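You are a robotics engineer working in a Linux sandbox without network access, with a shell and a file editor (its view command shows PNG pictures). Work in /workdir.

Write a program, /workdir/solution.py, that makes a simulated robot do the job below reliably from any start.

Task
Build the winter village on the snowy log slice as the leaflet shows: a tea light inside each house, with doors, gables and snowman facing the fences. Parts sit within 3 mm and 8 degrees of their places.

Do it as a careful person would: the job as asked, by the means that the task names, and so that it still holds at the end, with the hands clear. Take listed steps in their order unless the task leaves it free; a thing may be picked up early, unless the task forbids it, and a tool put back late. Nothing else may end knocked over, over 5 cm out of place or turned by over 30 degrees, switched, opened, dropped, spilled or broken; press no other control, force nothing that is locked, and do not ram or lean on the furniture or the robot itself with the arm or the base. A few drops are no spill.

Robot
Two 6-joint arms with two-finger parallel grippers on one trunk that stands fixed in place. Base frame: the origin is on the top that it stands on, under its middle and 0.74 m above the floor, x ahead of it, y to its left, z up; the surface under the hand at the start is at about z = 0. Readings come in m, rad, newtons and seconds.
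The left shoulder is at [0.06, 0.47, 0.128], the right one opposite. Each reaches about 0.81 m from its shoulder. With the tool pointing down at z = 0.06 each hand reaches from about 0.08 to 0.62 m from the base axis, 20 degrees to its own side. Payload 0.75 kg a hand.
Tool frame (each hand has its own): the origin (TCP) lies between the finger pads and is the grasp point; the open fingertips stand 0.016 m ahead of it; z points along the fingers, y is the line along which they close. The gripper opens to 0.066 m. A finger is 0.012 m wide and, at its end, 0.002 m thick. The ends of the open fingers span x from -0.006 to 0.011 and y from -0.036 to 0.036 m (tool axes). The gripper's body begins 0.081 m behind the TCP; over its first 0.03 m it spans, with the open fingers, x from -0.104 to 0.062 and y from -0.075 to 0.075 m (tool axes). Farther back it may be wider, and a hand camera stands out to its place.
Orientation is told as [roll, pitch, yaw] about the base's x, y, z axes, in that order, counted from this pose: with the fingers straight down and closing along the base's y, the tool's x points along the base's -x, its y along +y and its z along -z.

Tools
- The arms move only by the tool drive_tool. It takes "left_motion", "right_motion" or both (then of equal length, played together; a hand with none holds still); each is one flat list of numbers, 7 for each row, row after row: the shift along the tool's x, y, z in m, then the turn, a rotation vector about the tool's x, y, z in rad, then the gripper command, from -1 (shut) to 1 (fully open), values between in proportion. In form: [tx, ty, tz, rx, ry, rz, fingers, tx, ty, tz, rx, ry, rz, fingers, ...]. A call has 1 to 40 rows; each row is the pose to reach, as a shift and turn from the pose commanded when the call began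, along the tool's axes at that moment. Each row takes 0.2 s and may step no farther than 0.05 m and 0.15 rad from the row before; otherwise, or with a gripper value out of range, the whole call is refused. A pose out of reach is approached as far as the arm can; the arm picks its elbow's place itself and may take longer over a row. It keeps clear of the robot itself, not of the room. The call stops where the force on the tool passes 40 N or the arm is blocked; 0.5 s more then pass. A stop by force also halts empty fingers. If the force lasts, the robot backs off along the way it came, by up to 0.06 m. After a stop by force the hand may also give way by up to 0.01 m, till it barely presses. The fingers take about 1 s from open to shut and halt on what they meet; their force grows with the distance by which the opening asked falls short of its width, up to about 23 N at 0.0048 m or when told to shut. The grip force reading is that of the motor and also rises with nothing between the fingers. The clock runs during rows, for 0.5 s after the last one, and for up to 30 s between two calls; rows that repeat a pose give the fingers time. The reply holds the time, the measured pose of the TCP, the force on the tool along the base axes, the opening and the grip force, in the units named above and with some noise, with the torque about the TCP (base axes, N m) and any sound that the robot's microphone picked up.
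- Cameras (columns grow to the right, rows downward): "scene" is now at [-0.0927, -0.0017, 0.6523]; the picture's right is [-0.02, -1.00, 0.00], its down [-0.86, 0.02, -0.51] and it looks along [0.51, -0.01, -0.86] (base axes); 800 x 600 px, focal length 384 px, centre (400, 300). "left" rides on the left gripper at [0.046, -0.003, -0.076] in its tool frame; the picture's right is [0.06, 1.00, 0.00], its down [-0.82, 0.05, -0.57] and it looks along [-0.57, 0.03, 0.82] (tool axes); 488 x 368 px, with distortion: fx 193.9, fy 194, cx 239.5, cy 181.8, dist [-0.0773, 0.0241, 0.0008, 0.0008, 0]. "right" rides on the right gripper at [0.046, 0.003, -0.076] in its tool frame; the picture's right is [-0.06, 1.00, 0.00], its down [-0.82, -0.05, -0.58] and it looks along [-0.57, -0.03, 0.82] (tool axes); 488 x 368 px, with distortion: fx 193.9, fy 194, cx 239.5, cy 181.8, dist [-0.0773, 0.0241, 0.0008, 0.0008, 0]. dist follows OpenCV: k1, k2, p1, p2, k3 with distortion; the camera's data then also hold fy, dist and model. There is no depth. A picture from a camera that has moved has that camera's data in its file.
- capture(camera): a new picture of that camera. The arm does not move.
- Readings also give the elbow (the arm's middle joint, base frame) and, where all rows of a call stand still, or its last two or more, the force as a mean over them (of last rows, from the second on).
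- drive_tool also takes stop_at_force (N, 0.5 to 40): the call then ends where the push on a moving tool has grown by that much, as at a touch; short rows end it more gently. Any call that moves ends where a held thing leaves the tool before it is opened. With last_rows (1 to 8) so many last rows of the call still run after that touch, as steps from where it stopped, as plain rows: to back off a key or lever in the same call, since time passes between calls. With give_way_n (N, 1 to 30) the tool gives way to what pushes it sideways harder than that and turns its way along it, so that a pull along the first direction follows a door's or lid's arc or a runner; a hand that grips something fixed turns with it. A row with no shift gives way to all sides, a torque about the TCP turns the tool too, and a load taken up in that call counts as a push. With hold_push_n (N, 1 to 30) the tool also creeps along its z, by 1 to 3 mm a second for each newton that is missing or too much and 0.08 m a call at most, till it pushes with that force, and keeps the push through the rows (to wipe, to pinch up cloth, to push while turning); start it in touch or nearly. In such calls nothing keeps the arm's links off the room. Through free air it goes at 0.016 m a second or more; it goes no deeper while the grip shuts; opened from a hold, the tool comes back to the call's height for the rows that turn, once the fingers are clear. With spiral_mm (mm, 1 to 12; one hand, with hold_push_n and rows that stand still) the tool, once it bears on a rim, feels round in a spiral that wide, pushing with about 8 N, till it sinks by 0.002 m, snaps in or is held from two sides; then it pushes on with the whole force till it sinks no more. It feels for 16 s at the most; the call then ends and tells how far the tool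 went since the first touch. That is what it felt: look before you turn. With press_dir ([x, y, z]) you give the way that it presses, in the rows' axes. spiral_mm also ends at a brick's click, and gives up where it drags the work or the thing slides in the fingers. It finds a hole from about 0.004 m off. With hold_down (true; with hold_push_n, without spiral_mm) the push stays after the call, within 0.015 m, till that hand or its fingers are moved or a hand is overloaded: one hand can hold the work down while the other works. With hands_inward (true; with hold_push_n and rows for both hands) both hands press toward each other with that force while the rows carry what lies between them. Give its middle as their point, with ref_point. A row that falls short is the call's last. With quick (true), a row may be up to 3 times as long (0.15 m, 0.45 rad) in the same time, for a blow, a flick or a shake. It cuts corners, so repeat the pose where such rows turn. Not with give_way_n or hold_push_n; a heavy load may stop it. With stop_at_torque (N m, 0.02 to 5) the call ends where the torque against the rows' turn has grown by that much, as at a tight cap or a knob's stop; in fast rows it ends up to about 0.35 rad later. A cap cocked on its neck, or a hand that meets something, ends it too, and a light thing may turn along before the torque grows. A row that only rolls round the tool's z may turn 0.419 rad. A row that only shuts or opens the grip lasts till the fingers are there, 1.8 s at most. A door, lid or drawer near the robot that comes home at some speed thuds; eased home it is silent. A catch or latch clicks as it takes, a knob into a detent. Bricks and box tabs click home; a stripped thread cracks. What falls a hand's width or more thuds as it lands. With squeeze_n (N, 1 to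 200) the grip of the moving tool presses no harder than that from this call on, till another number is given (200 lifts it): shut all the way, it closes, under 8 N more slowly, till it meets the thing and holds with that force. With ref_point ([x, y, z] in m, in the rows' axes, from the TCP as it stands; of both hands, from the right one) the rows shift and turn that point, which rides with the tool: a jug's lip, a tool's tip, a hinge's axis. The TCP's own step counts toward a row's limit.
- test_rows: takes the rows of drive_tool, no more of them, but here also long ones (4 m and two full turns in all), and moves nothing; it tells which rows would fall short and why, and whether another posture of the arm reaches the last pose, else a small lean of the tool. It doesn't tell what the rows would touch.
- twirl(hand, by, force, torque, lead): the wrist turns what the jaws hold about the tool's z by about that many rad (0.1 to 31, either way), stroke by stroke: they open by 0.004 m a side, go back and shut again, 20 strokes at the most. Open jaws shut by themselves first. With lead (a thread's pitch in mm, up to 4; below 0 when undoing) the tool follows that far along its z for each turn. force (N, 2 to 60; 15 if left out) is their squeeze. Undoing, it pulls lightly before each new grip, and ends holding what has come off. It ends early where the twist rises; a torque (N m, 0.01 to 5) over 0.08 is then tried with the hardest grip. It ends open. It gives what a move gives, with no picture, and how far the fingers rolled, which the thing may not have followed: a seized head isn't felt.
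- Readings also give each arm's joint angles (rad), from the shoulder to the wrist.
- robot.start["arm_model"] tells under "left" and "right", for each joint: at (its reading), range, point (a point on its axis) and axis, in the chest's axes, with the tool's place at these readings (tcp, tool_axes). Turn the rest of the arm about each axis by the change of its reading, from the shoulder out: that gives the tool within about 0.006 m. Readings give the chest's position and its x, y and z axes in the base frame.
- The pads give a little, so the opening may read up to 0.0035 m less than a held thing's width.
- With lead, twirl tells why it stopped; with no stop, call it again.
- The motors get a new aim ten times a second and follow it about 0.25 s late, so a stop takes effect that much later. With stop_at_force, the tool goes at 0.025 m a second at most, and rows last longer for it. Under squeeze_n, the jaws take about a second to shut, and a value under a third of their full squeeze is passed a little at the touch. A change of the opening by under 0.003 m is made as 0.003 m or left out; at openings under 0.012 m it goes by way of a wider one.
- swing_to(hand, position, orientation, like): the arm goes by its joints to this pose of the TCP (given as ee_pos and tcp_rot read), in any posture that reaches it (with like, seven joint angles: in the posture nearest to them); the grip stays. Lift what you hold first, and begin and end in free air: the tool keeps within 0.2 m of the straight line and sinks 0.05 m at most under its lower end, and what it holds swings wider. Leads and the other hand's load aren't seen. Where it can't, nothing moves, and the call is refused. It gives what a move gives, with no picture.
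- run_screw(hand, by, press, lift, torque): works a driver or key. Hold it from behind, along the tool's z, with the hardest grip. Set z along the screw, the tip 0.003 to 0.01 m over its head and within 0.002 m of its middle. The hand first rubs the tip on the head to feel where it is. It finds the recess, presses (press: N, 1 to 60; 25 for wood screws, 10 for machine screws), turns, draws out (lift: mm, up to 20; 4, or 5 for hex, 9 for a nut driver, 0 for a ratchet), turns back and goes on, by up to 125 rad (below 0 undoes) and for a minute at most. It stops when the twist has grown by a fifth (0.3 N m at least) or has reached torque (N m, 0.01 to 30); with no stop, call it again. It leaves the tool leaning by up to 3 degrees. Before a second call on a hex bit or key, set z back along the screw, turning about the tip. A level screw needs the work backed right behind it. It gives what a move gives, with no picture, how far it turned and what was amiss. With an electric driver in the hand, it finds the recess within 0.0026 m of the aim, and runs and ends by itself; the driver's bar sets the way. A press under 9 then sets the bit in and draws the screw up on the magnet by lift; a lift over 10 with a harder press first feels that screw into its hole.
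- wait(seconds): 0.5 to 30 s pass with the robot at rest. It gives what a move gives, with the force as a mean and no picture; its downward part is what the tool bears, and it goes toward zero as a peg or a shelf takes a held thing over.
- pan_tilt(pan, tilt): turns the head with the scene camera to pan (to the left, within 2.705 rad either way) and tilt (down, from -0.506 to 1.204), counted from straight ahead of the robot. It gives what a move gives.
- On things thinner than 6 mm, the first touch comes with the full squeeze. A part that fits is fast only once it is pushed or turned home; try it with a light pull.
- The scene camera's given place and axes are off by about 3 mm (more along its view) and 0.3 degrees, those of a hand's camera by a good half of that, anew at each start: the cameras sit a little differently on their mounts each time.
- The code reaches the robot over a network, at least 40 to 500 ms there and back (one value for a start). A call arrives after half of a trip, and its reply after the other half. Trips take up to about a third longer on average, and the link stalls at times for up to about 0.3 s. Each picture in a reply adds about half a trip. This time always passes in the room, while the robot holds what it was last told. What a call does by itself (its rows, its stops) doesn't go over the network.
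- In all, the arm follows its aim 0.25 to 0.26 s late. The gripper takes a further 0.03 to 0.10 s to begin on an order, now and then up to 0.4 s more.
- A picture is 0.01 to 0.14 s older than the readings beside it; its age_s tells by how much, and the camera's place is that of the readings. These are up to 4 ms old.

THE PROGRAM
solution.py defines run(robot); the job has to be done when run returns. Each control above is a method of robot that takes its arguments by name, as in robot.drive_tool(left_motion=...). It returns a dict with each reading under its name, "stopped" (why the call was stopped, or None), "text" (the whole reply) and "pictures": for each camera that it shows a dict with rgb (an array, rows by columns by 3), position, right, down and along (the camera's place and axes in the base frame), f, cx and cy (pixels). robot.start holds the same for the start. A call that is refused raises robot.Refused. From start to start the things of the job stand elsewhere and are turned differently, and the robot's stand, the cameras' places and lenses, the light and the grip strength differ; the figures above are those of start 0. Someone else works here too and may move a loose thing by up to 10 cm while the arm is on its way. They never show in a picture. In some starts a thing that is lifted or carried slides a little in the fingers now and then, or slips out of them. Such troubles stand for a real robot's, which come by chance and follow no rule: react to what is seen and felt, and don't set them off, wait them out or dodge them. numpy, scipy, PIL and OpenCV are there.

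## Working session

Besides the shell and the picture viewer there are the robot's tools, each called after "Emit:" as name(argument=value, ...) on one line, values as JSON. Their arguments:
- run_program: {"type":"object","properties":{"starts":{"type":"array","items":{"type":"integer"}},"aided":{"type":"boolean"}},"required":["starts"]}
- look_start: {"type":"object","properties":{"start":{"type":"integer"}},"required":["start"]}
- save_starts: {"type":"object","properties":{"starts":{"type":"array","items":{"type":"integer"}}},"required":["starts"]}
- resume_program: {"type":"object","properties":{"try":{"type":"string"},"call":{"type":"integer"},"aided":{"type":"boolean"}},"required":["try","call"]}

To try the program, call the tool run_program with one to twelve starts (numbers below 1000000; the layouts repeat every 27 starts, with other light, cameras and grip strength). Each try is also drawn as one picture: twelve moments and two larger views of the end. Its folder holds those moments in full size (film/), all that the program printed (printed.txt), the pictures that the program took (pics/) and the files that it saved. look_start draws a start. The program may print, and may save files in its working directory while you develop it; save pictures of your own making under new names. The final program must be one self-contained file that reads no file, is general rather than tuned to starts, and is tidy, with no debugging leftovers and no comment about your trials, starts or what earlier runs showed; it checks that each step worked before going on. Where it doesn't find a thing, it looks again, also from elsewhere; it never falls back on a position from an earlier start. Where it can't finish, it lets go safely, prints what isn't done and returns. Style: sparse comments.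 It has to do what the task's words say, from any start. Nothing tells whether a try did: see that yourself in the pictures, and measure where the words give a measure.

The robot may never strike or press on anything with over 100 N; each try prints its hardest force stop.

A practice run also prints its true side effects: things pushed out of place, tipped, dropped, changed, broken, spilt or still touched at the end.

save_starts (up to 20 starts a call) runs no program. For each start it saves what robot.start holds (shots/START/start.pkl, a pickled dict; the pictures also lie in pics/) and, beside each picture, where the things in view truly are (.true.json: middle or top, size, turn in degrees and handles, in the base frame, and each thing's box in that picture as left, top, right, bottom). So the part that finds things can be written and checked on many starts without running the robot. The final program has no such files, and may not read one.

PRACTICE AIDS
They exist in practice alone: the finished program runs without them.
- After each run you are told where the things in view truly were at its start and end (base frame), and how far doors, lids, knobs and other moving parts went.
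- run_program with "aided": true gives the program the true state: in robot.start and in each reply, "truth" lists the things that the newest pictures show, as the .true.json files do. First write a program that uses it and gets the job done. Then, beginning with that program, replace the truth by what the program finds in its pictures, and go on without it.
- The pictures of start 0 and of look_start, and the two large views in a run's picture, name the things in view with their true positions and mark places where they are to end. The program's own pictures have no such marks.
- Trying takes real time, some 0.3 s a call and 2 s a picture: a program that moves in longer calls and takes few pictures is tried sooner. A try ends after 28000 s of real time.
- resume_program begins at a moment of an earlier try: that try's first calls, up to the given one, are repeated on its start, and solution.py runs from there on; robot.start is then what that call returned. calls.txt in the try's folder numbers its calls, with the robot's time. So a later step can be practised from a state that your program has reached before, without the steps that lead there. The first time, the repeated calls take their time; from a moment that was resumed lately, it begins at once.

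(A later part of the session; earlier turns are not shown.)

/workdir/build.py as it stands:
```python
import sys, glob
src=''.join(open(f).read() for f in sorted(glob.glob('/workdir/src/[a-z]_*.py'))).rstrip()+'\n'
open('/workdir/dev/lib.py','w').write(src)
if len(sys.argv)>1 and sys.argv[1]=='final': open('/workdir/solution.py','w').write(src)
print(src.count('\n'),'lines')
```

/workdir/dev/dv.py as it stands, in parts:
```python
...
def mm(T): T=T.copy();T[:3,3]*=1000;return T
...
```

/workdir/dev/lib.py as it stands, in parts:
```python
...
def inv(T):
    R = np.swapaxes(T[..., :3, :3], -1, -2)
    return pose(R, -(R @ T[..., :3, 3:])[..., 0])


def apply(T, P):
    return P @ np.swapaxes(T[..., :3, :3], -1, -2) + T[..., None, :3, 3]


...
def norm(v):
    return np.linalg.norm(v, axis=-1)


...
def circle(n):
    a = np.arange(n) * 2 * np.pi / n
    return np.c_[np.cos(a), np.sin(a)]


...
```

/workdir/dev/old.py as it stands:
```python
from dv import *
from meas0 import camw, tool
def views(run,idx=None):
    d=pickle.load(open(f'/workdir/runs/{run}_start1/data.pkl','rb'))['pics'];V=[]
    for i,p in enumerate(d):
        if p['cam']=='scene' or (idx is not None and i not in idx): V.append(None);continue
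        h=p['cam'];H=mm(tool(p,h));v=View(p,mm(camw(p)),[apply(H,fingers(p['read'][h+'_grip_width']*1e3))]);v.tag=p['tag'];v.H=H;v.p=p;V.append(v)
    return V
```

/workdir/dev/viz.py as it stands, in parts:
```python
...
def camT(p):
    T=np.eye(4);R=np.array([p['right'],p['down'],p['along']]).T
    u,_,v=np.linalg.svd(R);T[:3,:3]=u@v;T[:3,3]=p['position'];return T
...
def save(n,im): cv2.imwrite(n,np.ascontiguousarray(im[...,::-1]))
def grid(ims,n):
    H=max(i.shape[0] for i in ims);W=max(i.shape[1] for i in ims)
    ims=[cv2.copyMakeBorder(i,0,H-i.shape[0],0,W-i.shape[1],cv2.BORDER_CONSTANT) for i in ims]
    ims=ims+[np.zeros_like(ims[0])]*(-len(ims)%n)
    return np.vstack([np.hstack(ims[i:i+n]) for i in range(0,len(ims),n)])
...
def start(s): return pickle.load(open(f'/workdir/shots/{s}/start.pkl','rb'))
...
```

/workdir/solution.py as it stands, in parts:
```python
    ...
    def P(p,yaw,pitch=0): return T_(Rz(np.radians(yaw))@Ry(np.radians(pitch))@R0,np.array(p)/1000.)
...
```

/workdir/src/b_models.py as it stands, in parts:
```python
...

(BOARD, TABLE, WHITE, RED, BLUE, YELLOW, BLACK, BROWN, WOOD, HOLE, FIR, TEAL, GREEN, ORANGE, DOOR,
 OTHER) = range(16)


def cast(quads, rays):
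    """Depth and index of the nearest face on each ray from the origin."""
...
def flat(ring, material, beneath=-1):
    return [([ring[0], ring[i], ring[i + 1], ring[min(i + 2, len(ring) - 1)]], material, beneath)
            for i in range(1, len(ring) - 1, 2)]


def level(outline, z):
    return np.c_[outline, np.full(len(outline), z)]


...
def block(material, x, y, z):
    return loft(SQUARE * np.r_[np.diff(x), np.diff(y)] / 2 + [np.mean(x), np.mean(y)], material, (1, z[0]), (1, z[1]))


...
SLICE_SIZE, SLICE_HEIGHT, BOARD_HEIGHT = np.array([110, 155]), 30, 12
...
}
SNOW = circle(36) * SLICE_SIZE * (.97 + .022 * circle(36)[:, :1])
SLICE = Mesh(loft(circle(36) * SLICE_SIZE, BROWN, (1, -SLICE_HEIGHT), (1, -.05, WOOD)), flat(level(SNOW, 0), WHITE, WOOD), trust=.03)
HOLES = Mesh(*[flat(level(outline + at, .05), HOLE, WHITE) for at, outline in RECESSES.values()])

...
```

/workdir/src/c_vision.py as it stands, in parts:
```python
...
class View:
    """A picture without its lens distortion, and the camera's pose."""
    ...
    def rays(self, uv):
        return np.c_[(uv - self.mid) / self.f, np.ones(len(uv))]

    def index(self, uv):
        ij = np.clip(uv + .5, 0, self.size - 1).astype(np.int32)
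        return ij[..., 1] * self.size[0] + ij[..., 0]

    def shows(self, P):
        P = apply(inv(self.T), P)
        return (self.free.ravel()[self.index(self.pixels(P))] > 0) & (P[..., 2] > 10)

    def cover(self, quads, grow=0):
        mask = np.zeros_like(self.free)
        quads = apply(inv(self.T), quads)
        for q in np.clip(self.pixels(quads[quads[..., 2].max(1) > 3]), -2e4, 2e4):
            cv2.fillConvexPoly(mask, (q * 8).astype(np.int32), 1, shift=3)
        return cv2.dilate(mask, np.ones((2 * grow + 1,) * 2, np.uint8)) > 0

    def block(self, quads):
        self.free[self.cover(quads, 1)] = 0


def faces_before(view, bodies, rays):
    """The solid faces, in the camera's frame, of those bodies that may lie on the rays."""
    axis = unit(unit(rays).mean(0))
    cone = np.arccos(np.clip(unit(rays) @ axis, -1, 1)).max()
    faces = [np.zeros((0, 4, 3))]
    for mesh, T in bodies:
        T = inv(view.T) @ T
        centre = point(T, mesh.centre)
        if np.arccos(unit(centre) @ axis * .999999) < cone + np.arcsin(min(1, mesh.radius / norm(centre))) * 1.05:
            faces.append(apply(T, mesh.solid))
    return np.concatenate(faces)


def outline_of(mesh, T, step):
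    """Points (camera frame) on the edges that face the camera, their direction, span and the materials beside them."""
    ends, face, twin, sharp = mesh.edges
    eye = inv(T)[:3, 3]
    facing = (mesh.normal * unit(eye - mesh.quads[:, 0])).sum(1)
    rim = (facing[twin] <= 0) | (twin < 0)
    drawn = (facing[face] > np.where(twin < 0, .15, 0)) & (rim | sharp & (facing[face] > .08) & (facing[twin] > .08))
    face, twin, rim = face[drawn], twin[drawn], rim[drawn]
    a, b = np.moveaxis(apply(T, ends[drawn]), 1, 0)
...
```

View /tmp/a.png

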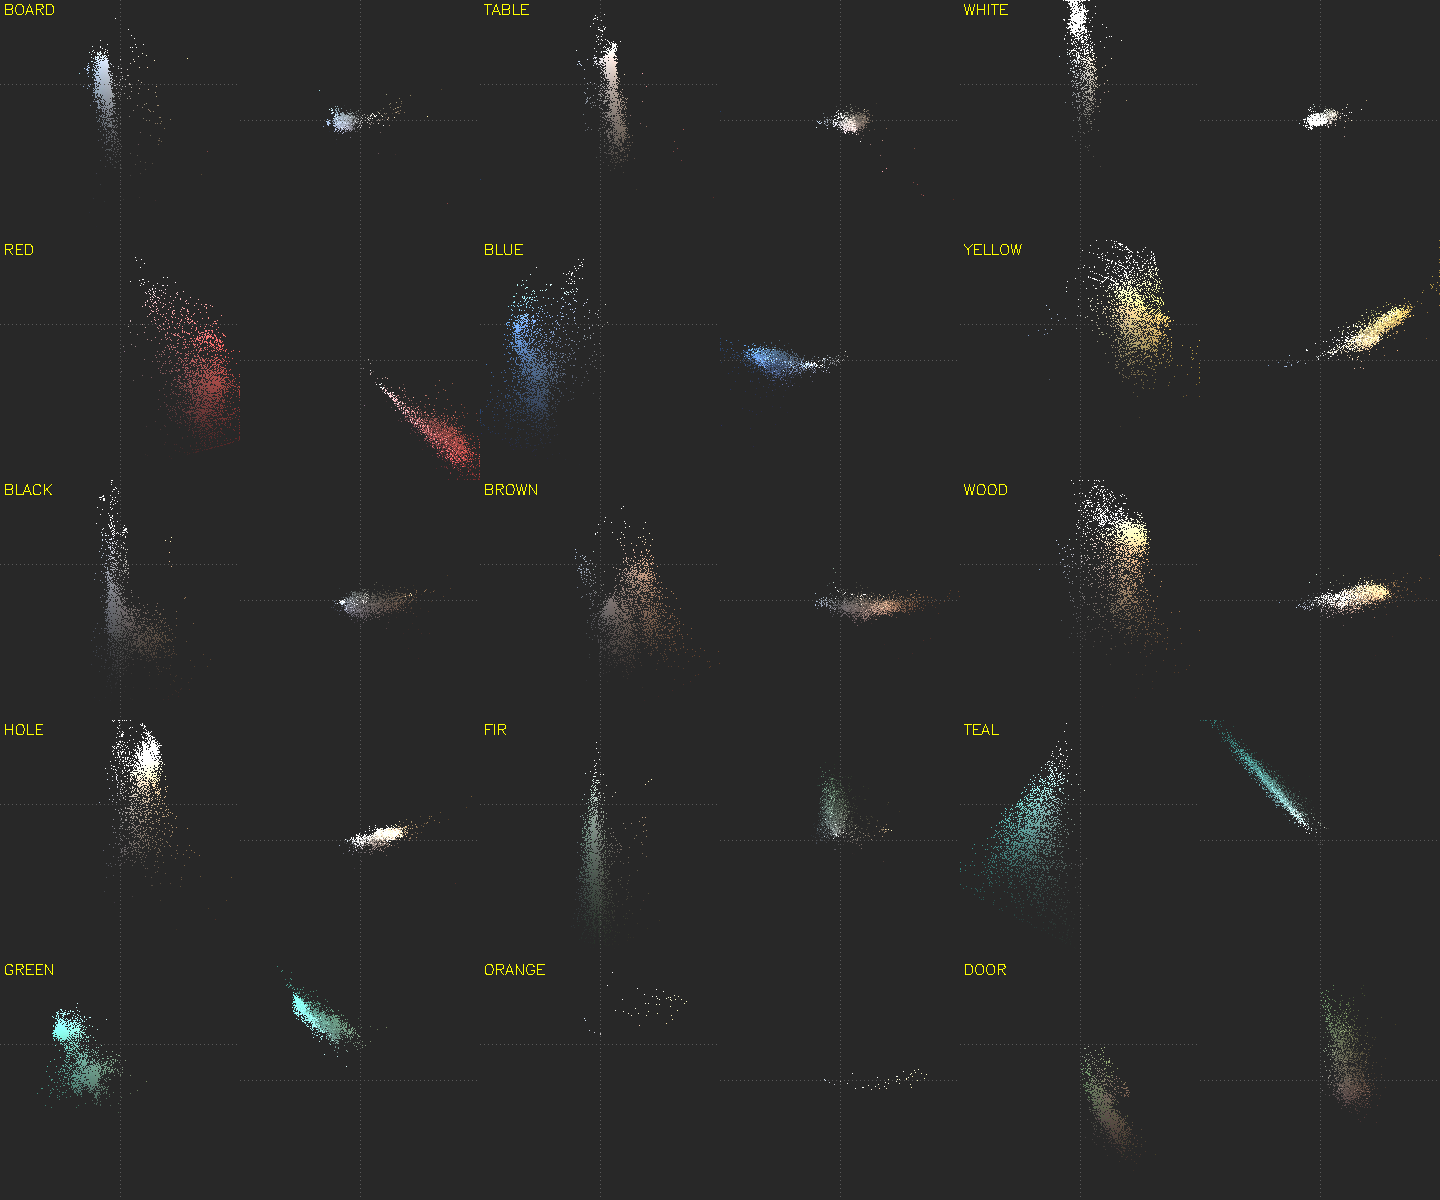

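```bash
cd /workdir/src && python - <<'E'
s=open('b_models.py').read()
s=s.replace('''(BOARD, TABLE, WHITE, RED, BLUE, YELLOW, BLACK, BROWN, WOOD, HOLE, FIR, TEAL, GREEN, ORANGE, DOOR,
 OTHER) = range(16)
''','''BOARD, TABLE, WHITE, SNOW, RED, BLUE, YELLOW, BLACK, BROWN, WOOD, HOLE, FIR, TEAL, GREEN, ORANGE, DOOR, OTHER = range(17)

# In log units: range of brightness, red over blue, green over both, their spreads, and the slope between them.
PALETTE = np.array([
    [4.3, 5.1, -.135, -.008, .045, .016, 0], [4.1, 5.25, .125, -.018, .045, .016, 0], [4.7, 6.3, .01, .006, .06, .018, .12],
    [5.45, 6.3, -.03, -.004, .06, .018, 0], [3.4, 4.9, .8, -.37, .2, .05, -.4], [3.5, 5.1, -.65, -.01, .15, .035, -.05],
    [4.5, 5.7, .52, .14, .15, .035, .27], [3.3, 4.2, 0, -.015, .09, .025, 0], [3.5, 4.6, .36, -.03, .17, .022, 0],
    [4.3, 5.6, .46, .025, .12, .022, .1], [3.9, 5.7, .26, .015, .08, .022, .1], [3.3, 4.6, -.05, .12, .07, .05, 0],
    [3.6, 5.1, -.45, .26, .19, .03, -.52], [4.2, 5.15, -.4, .3, .16, .035, -.3], [4.6, 5.5, .65, .0, .2, .04, 0],
    [3.5, 4.3, .27, .05, .12, .12, 0], [3, 6, 0, 0, .4, .2, 0]], np.float32)
BOARD_RGB, TABLE_RGB = np.array([100, 107, 115]), np.array([132, 120, 113])
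''')
s=s.replace("SNOW = circle(36)","SNOW_LINE = circle(36)").replace("flat(level(SNOW, 0), WHITE, WOOD)","flat(level(SNOW_LINE, 0), SNOW, WOOD)").replace("HOLE, WHITE)","HOLE, SNOW)")
open('b_models.py','w').write(s)
s=open('c_vision.py').read()
s=s.replace('''    def block(self, quads):
        self.free[self.cover(quads, 1)] = 0
''','''    def block(self, quads):
        self.free[self.cover(quads, 1)] = 0

    def classify(self, board_points):
        """How well each pixel suits each material, with the board as the measure of light and colour cast."""
        seen = board_points[self.shows(board_points)]
        pixels = self.grey.reshape(-1, 3)
        samples = pixels[self.index(self.pixels(apply(inv(self.T), seen)))]
        samples = samples[(samples[:, 2] > 1.04 * samples[:, 0]) & (samples[:, 1] < 215)]
        gain = np.median(samples, 0) / BOARD_RGB if len(samples) > 12 else np.full(3, np.percentile(pixels, 85) / 240)
        r, g, b = np.log(cv2.GaussianBlur(self.grey, (0, 0), .6).reshape(-1, 3) / gain.astype(np.float32) + 20).T
        light, warm, green = (r + g + b) / 3, r - b, g - (r + b) / 2
        light[pixels[:, 1] > 245] = 5.7
        lo, hi, w0, g0, sw, sg, slope = PALETTE.T[..., None]
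        far = (((light - np.clip(light, lo, hi)) / .14) ** 2 + ((warm - w0) / sw) ** 2
               + ((green - g0 - slope * (warm - w0)) / sg) ** 2)
        odds = (1 + far / 5) ** -3 * (sw * sg) ** -.6
        self.colours = odds / odds.max(0)
        self.known = self.colours[[BOARD, TABLE]].max(0)

    def explain(self, mesh, T):
        """Marks the pixels that this body accounts for."""
        at = np.flatnonzero(self.cover(apply(T, mesh.quads), 1))
        self.known[at] = np.maximum(self.known[at], self.colours[:, at][np.unique(mesh.material)].max(0, initial=0))
''')
open('c_vision.py','w').write(s)
E
cd .. && python build.py && cd dev && cat > t7.py <<'E'
from old import *
PAL=np.array([[60,70,90],[110,85,70],[200,200,200],[255,255,255],[255,0,0],[0,80,255],[255,255,0],[0,0,0],[90,40,0],[255,160,60],[220,190,140],[0,120,0],[0,200,200],[0,255,80],[255,90,0],[120,0,120],[255,0,255]],np.uint8)
gx,gy=np.meshgrid(np.arange(-160,145,8.),np.arange(-390,395,8.));P=np.c_[gx.ravel(),gy.ravel(),np.full(gx.size,12.)];P=P[(norm(P[:,:2]/(SLICE_SIZE+20))>1)]+[330,0,0]
ims=[]
def add(v,sl=np.s_[:,:]):
    t=time.time();v.classify(P);print(time.time()-t);c=v.colours;im=(((c**3).T@PAL)/(c**3).sum(0)[:,None]).reshape(v.rgb.shape).astype(np.uint8)
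    ims.append(np.hstack([v.rgb[sl],im[sl]]))
for s in (7,15):
    p=start(s)['pictures']['scene'];add(View(p,mm(camT(p))),np.s_[170:420,160:648])
for s,h in ((13,'left'),(21,'right'),(17,'left'),(9,'right')):
    p=start(s)['pictures'][h];add(View(p,mm(camT(p))),np.s_[250::-1,::-1])
V=views('007',[13,55,31,67])
for v in V:
    if v: add(v,np.s_[250::-1,::-1])
save('/tmp/a.png',grid(ims,2))
E
python t7.py
```

```text
467 lines
0.16214990615844727
0.08679986000061035
0.02090740203857422
0.01835012435913086
0.0191042423248291
0.019740819931030273
0.020634174346923828
0.028026103973388672
0.02178192138671875
0.017888784408569336
```

View /tmp/a.png

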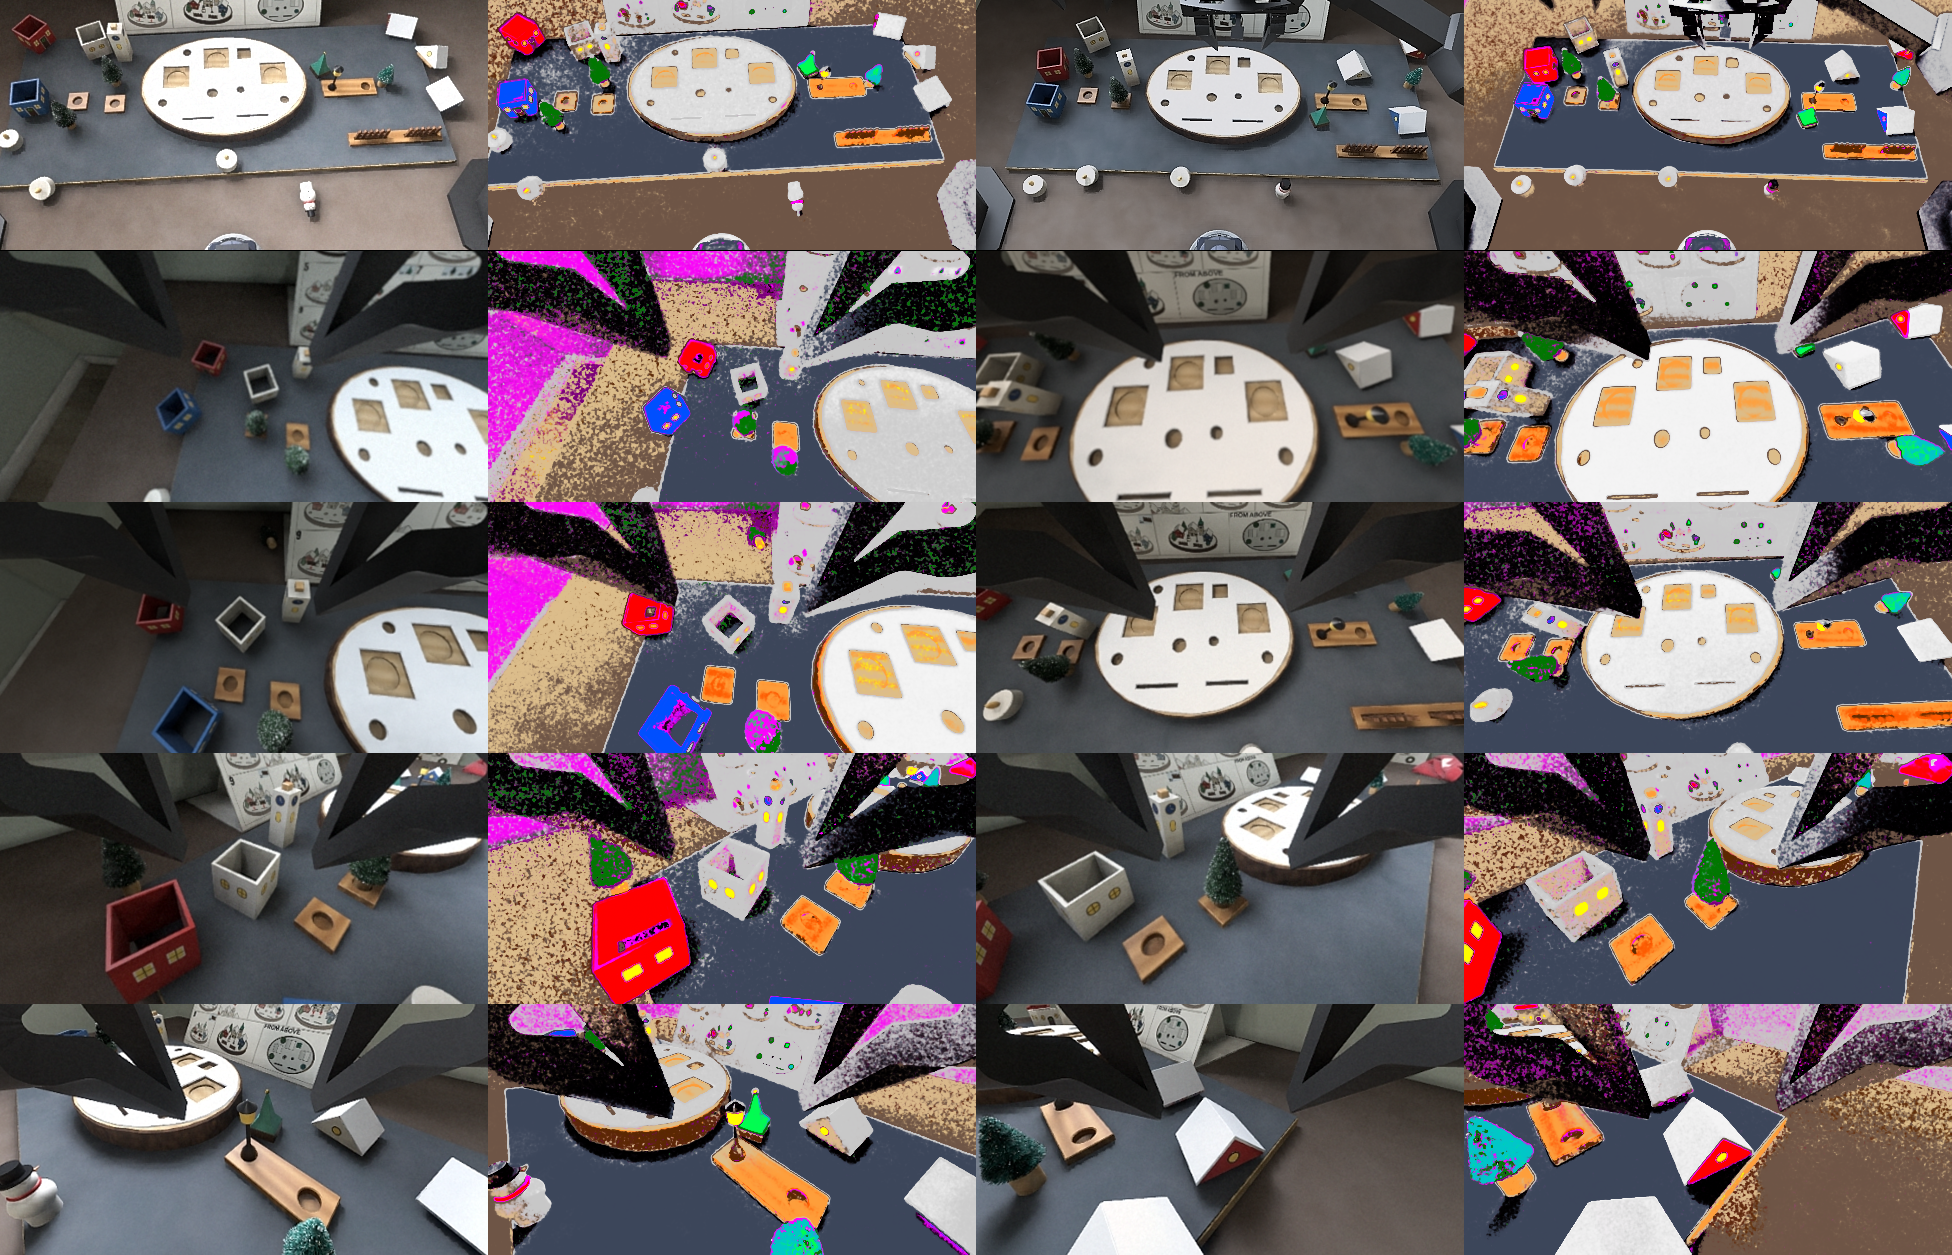

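```bash
cd /workdir/dev && cat /workdir/runs/008_start1/log.txt; cat > t8.py <<'E'
from old import *
d=pickle.load(open('/workdir/runs/007_start1/data.pkl','rb'))['pics']
q=np.array([p['read'][p['cam']+'_joint angles'] for p in d[:70] if p['cam']=='left'])
print([round(abs(np.exp(2j*np.pi*q[:,j]/(2*np.pi/4096)).mean()),2) for j in range(7)])
print(d[0]['position'],d[0]['right'],d[0]['read']['left_ee_pos'],d[0]['read']['left_tcp_rot'],d[0].keys())
print(start(0)['arm_model']['left'] if 0 else '')
p=start(0)['pictures']['scene'];v=View(p,mm(camT(p)))
def ray(u): return v.T[:3,:3]@v.rays(np.array([u],float))[0]
def onz(u,z): r=ray(u);return v.T[:3,3]+r*(z-v.T[2,3])/r[2]
print('leaflet bottom',onz((293,219),0),onz((484,219),0))
for z in (260,280,300): print('top-left',onz((273.5,62),z))
print('table far left',onz((151,165),0),'far right',onz((742,156),0),'left near',onz((0,420),0))
for u in ((180,373),(160,368),(165,457),(614,380),(640,352),(612,440)): print(u,onz(u,0),onz(u,20))
ims=[p['rgb'][300:600,0:300],p['rgb'][300:600,500:800],start(17)['pictures']['scene']['rgb'][0:300,100:400],start(13)['pictures']['scene']['rgb'][0:300,400:700]]
ims=[cv2.resize(i,None,fx=1.5,fy=1.5) for i in ims]
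V=views('007',[1,2,27,30]);
ims+=[cv2.resize(np.clip(v.rgb[::-1,::-1]*1.5,0,255).astype(np.uint8),(450,340)) for v in V if v]
save('/tmp/a.png',grid(ims,4)[:800])
E
python t8.py
```

```text
left probe [ -0.8  -7.3 -11.2   2.   10.   -0.8]
right probe [  1.8 -10.3  -6.2  -9.    8.    0.8]
snow err [ 0.3  1.4 -0.5]
snow 0.0232 30.7
fence err [1.1 1.1 0.7]
fence 0.0028 31.5
teal err [1.3 0.9 0.6]
teal 0.0264 31.3
lamp err [0.  1.2 0.6]
lamp 0.0115 30.8
roof err [ 1.3 -0.7  1. ]
roof 0.0499 30.8
stopped stopped in row 1 (right hand): the force on the tool passed its limit at 44 N (the readings are from after the stop); the commanded pose is now the measured one
spire err [ 6.2  6.3 17.1]
spire 0.022 31.0
right probe [ 12.8 -71.3 -27.2 -30.   11.  -27.2]
tea err [ 0.1 -0.9  0.6]
tea 0.0329 30.7
fir err [-0.4  0.1 -1. ]
fir 0.0192 30.6
tower err [-0.5 -1.3 -2.2]
tower 0.0251 31.4
blue err [ 0.4  0.3 -0.3]
blue 0.0471 30.8
left probe [-5.8  1.7 -8.2  2.  17.  -1.8]
[np.float64(0.2), np.float64(0.16), np.float64(1.0), np.float64(0.04), np.float64(0.27), np.float64(0.05), np.float64(0.28)]
[0.17 0.26 0.16] [ 0.24 -0.97  0.02] [0.1211, 0.2432, 0.0819] [0.017, 0.01, -2.964] dict_keys(['position', 'right', 'down', 'along', 'f', 'cx', 'cy', 'fy', 'dist', 'model', 'age_s', 'rgb', 'cam', 'tag', 'read', 'truth', 'cmd'])

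leaflet bottom [510.62 225.04   0.  ] [ 500.21 -205.51    0.  ]
top-left [662.57 217.08 260.  ]
top-left [624.07 205.93 280.  ]
top-left [585.56 194.77 300.  ]
table far left [698.28 599.72   0.  ] far right [ 695.77 -888.29    0.  ] left near [ 76.66 660.77   0.  ]
(180, 373) [151.72 382.84   0.  ] [144.23 371.05  20.  ]
(160, 368) [161.98 421.06   0.  ] [154.17 408.1   20.  ]
(165, 457) [ 11.93 369.41   0.  ] [  8.73 358.03  20.  ]
(614, 380) [ 120.35 -383.02    0.  ] [ 113.82 -371.33   20.  ]
(640, 352) [ 171.74 -446.81    0.  ] [ 163.63 -433.16   20.  ]
(612, 440) [  20.39 -348.77    0.  ] [  16.92 -338.13   20.  ]
```

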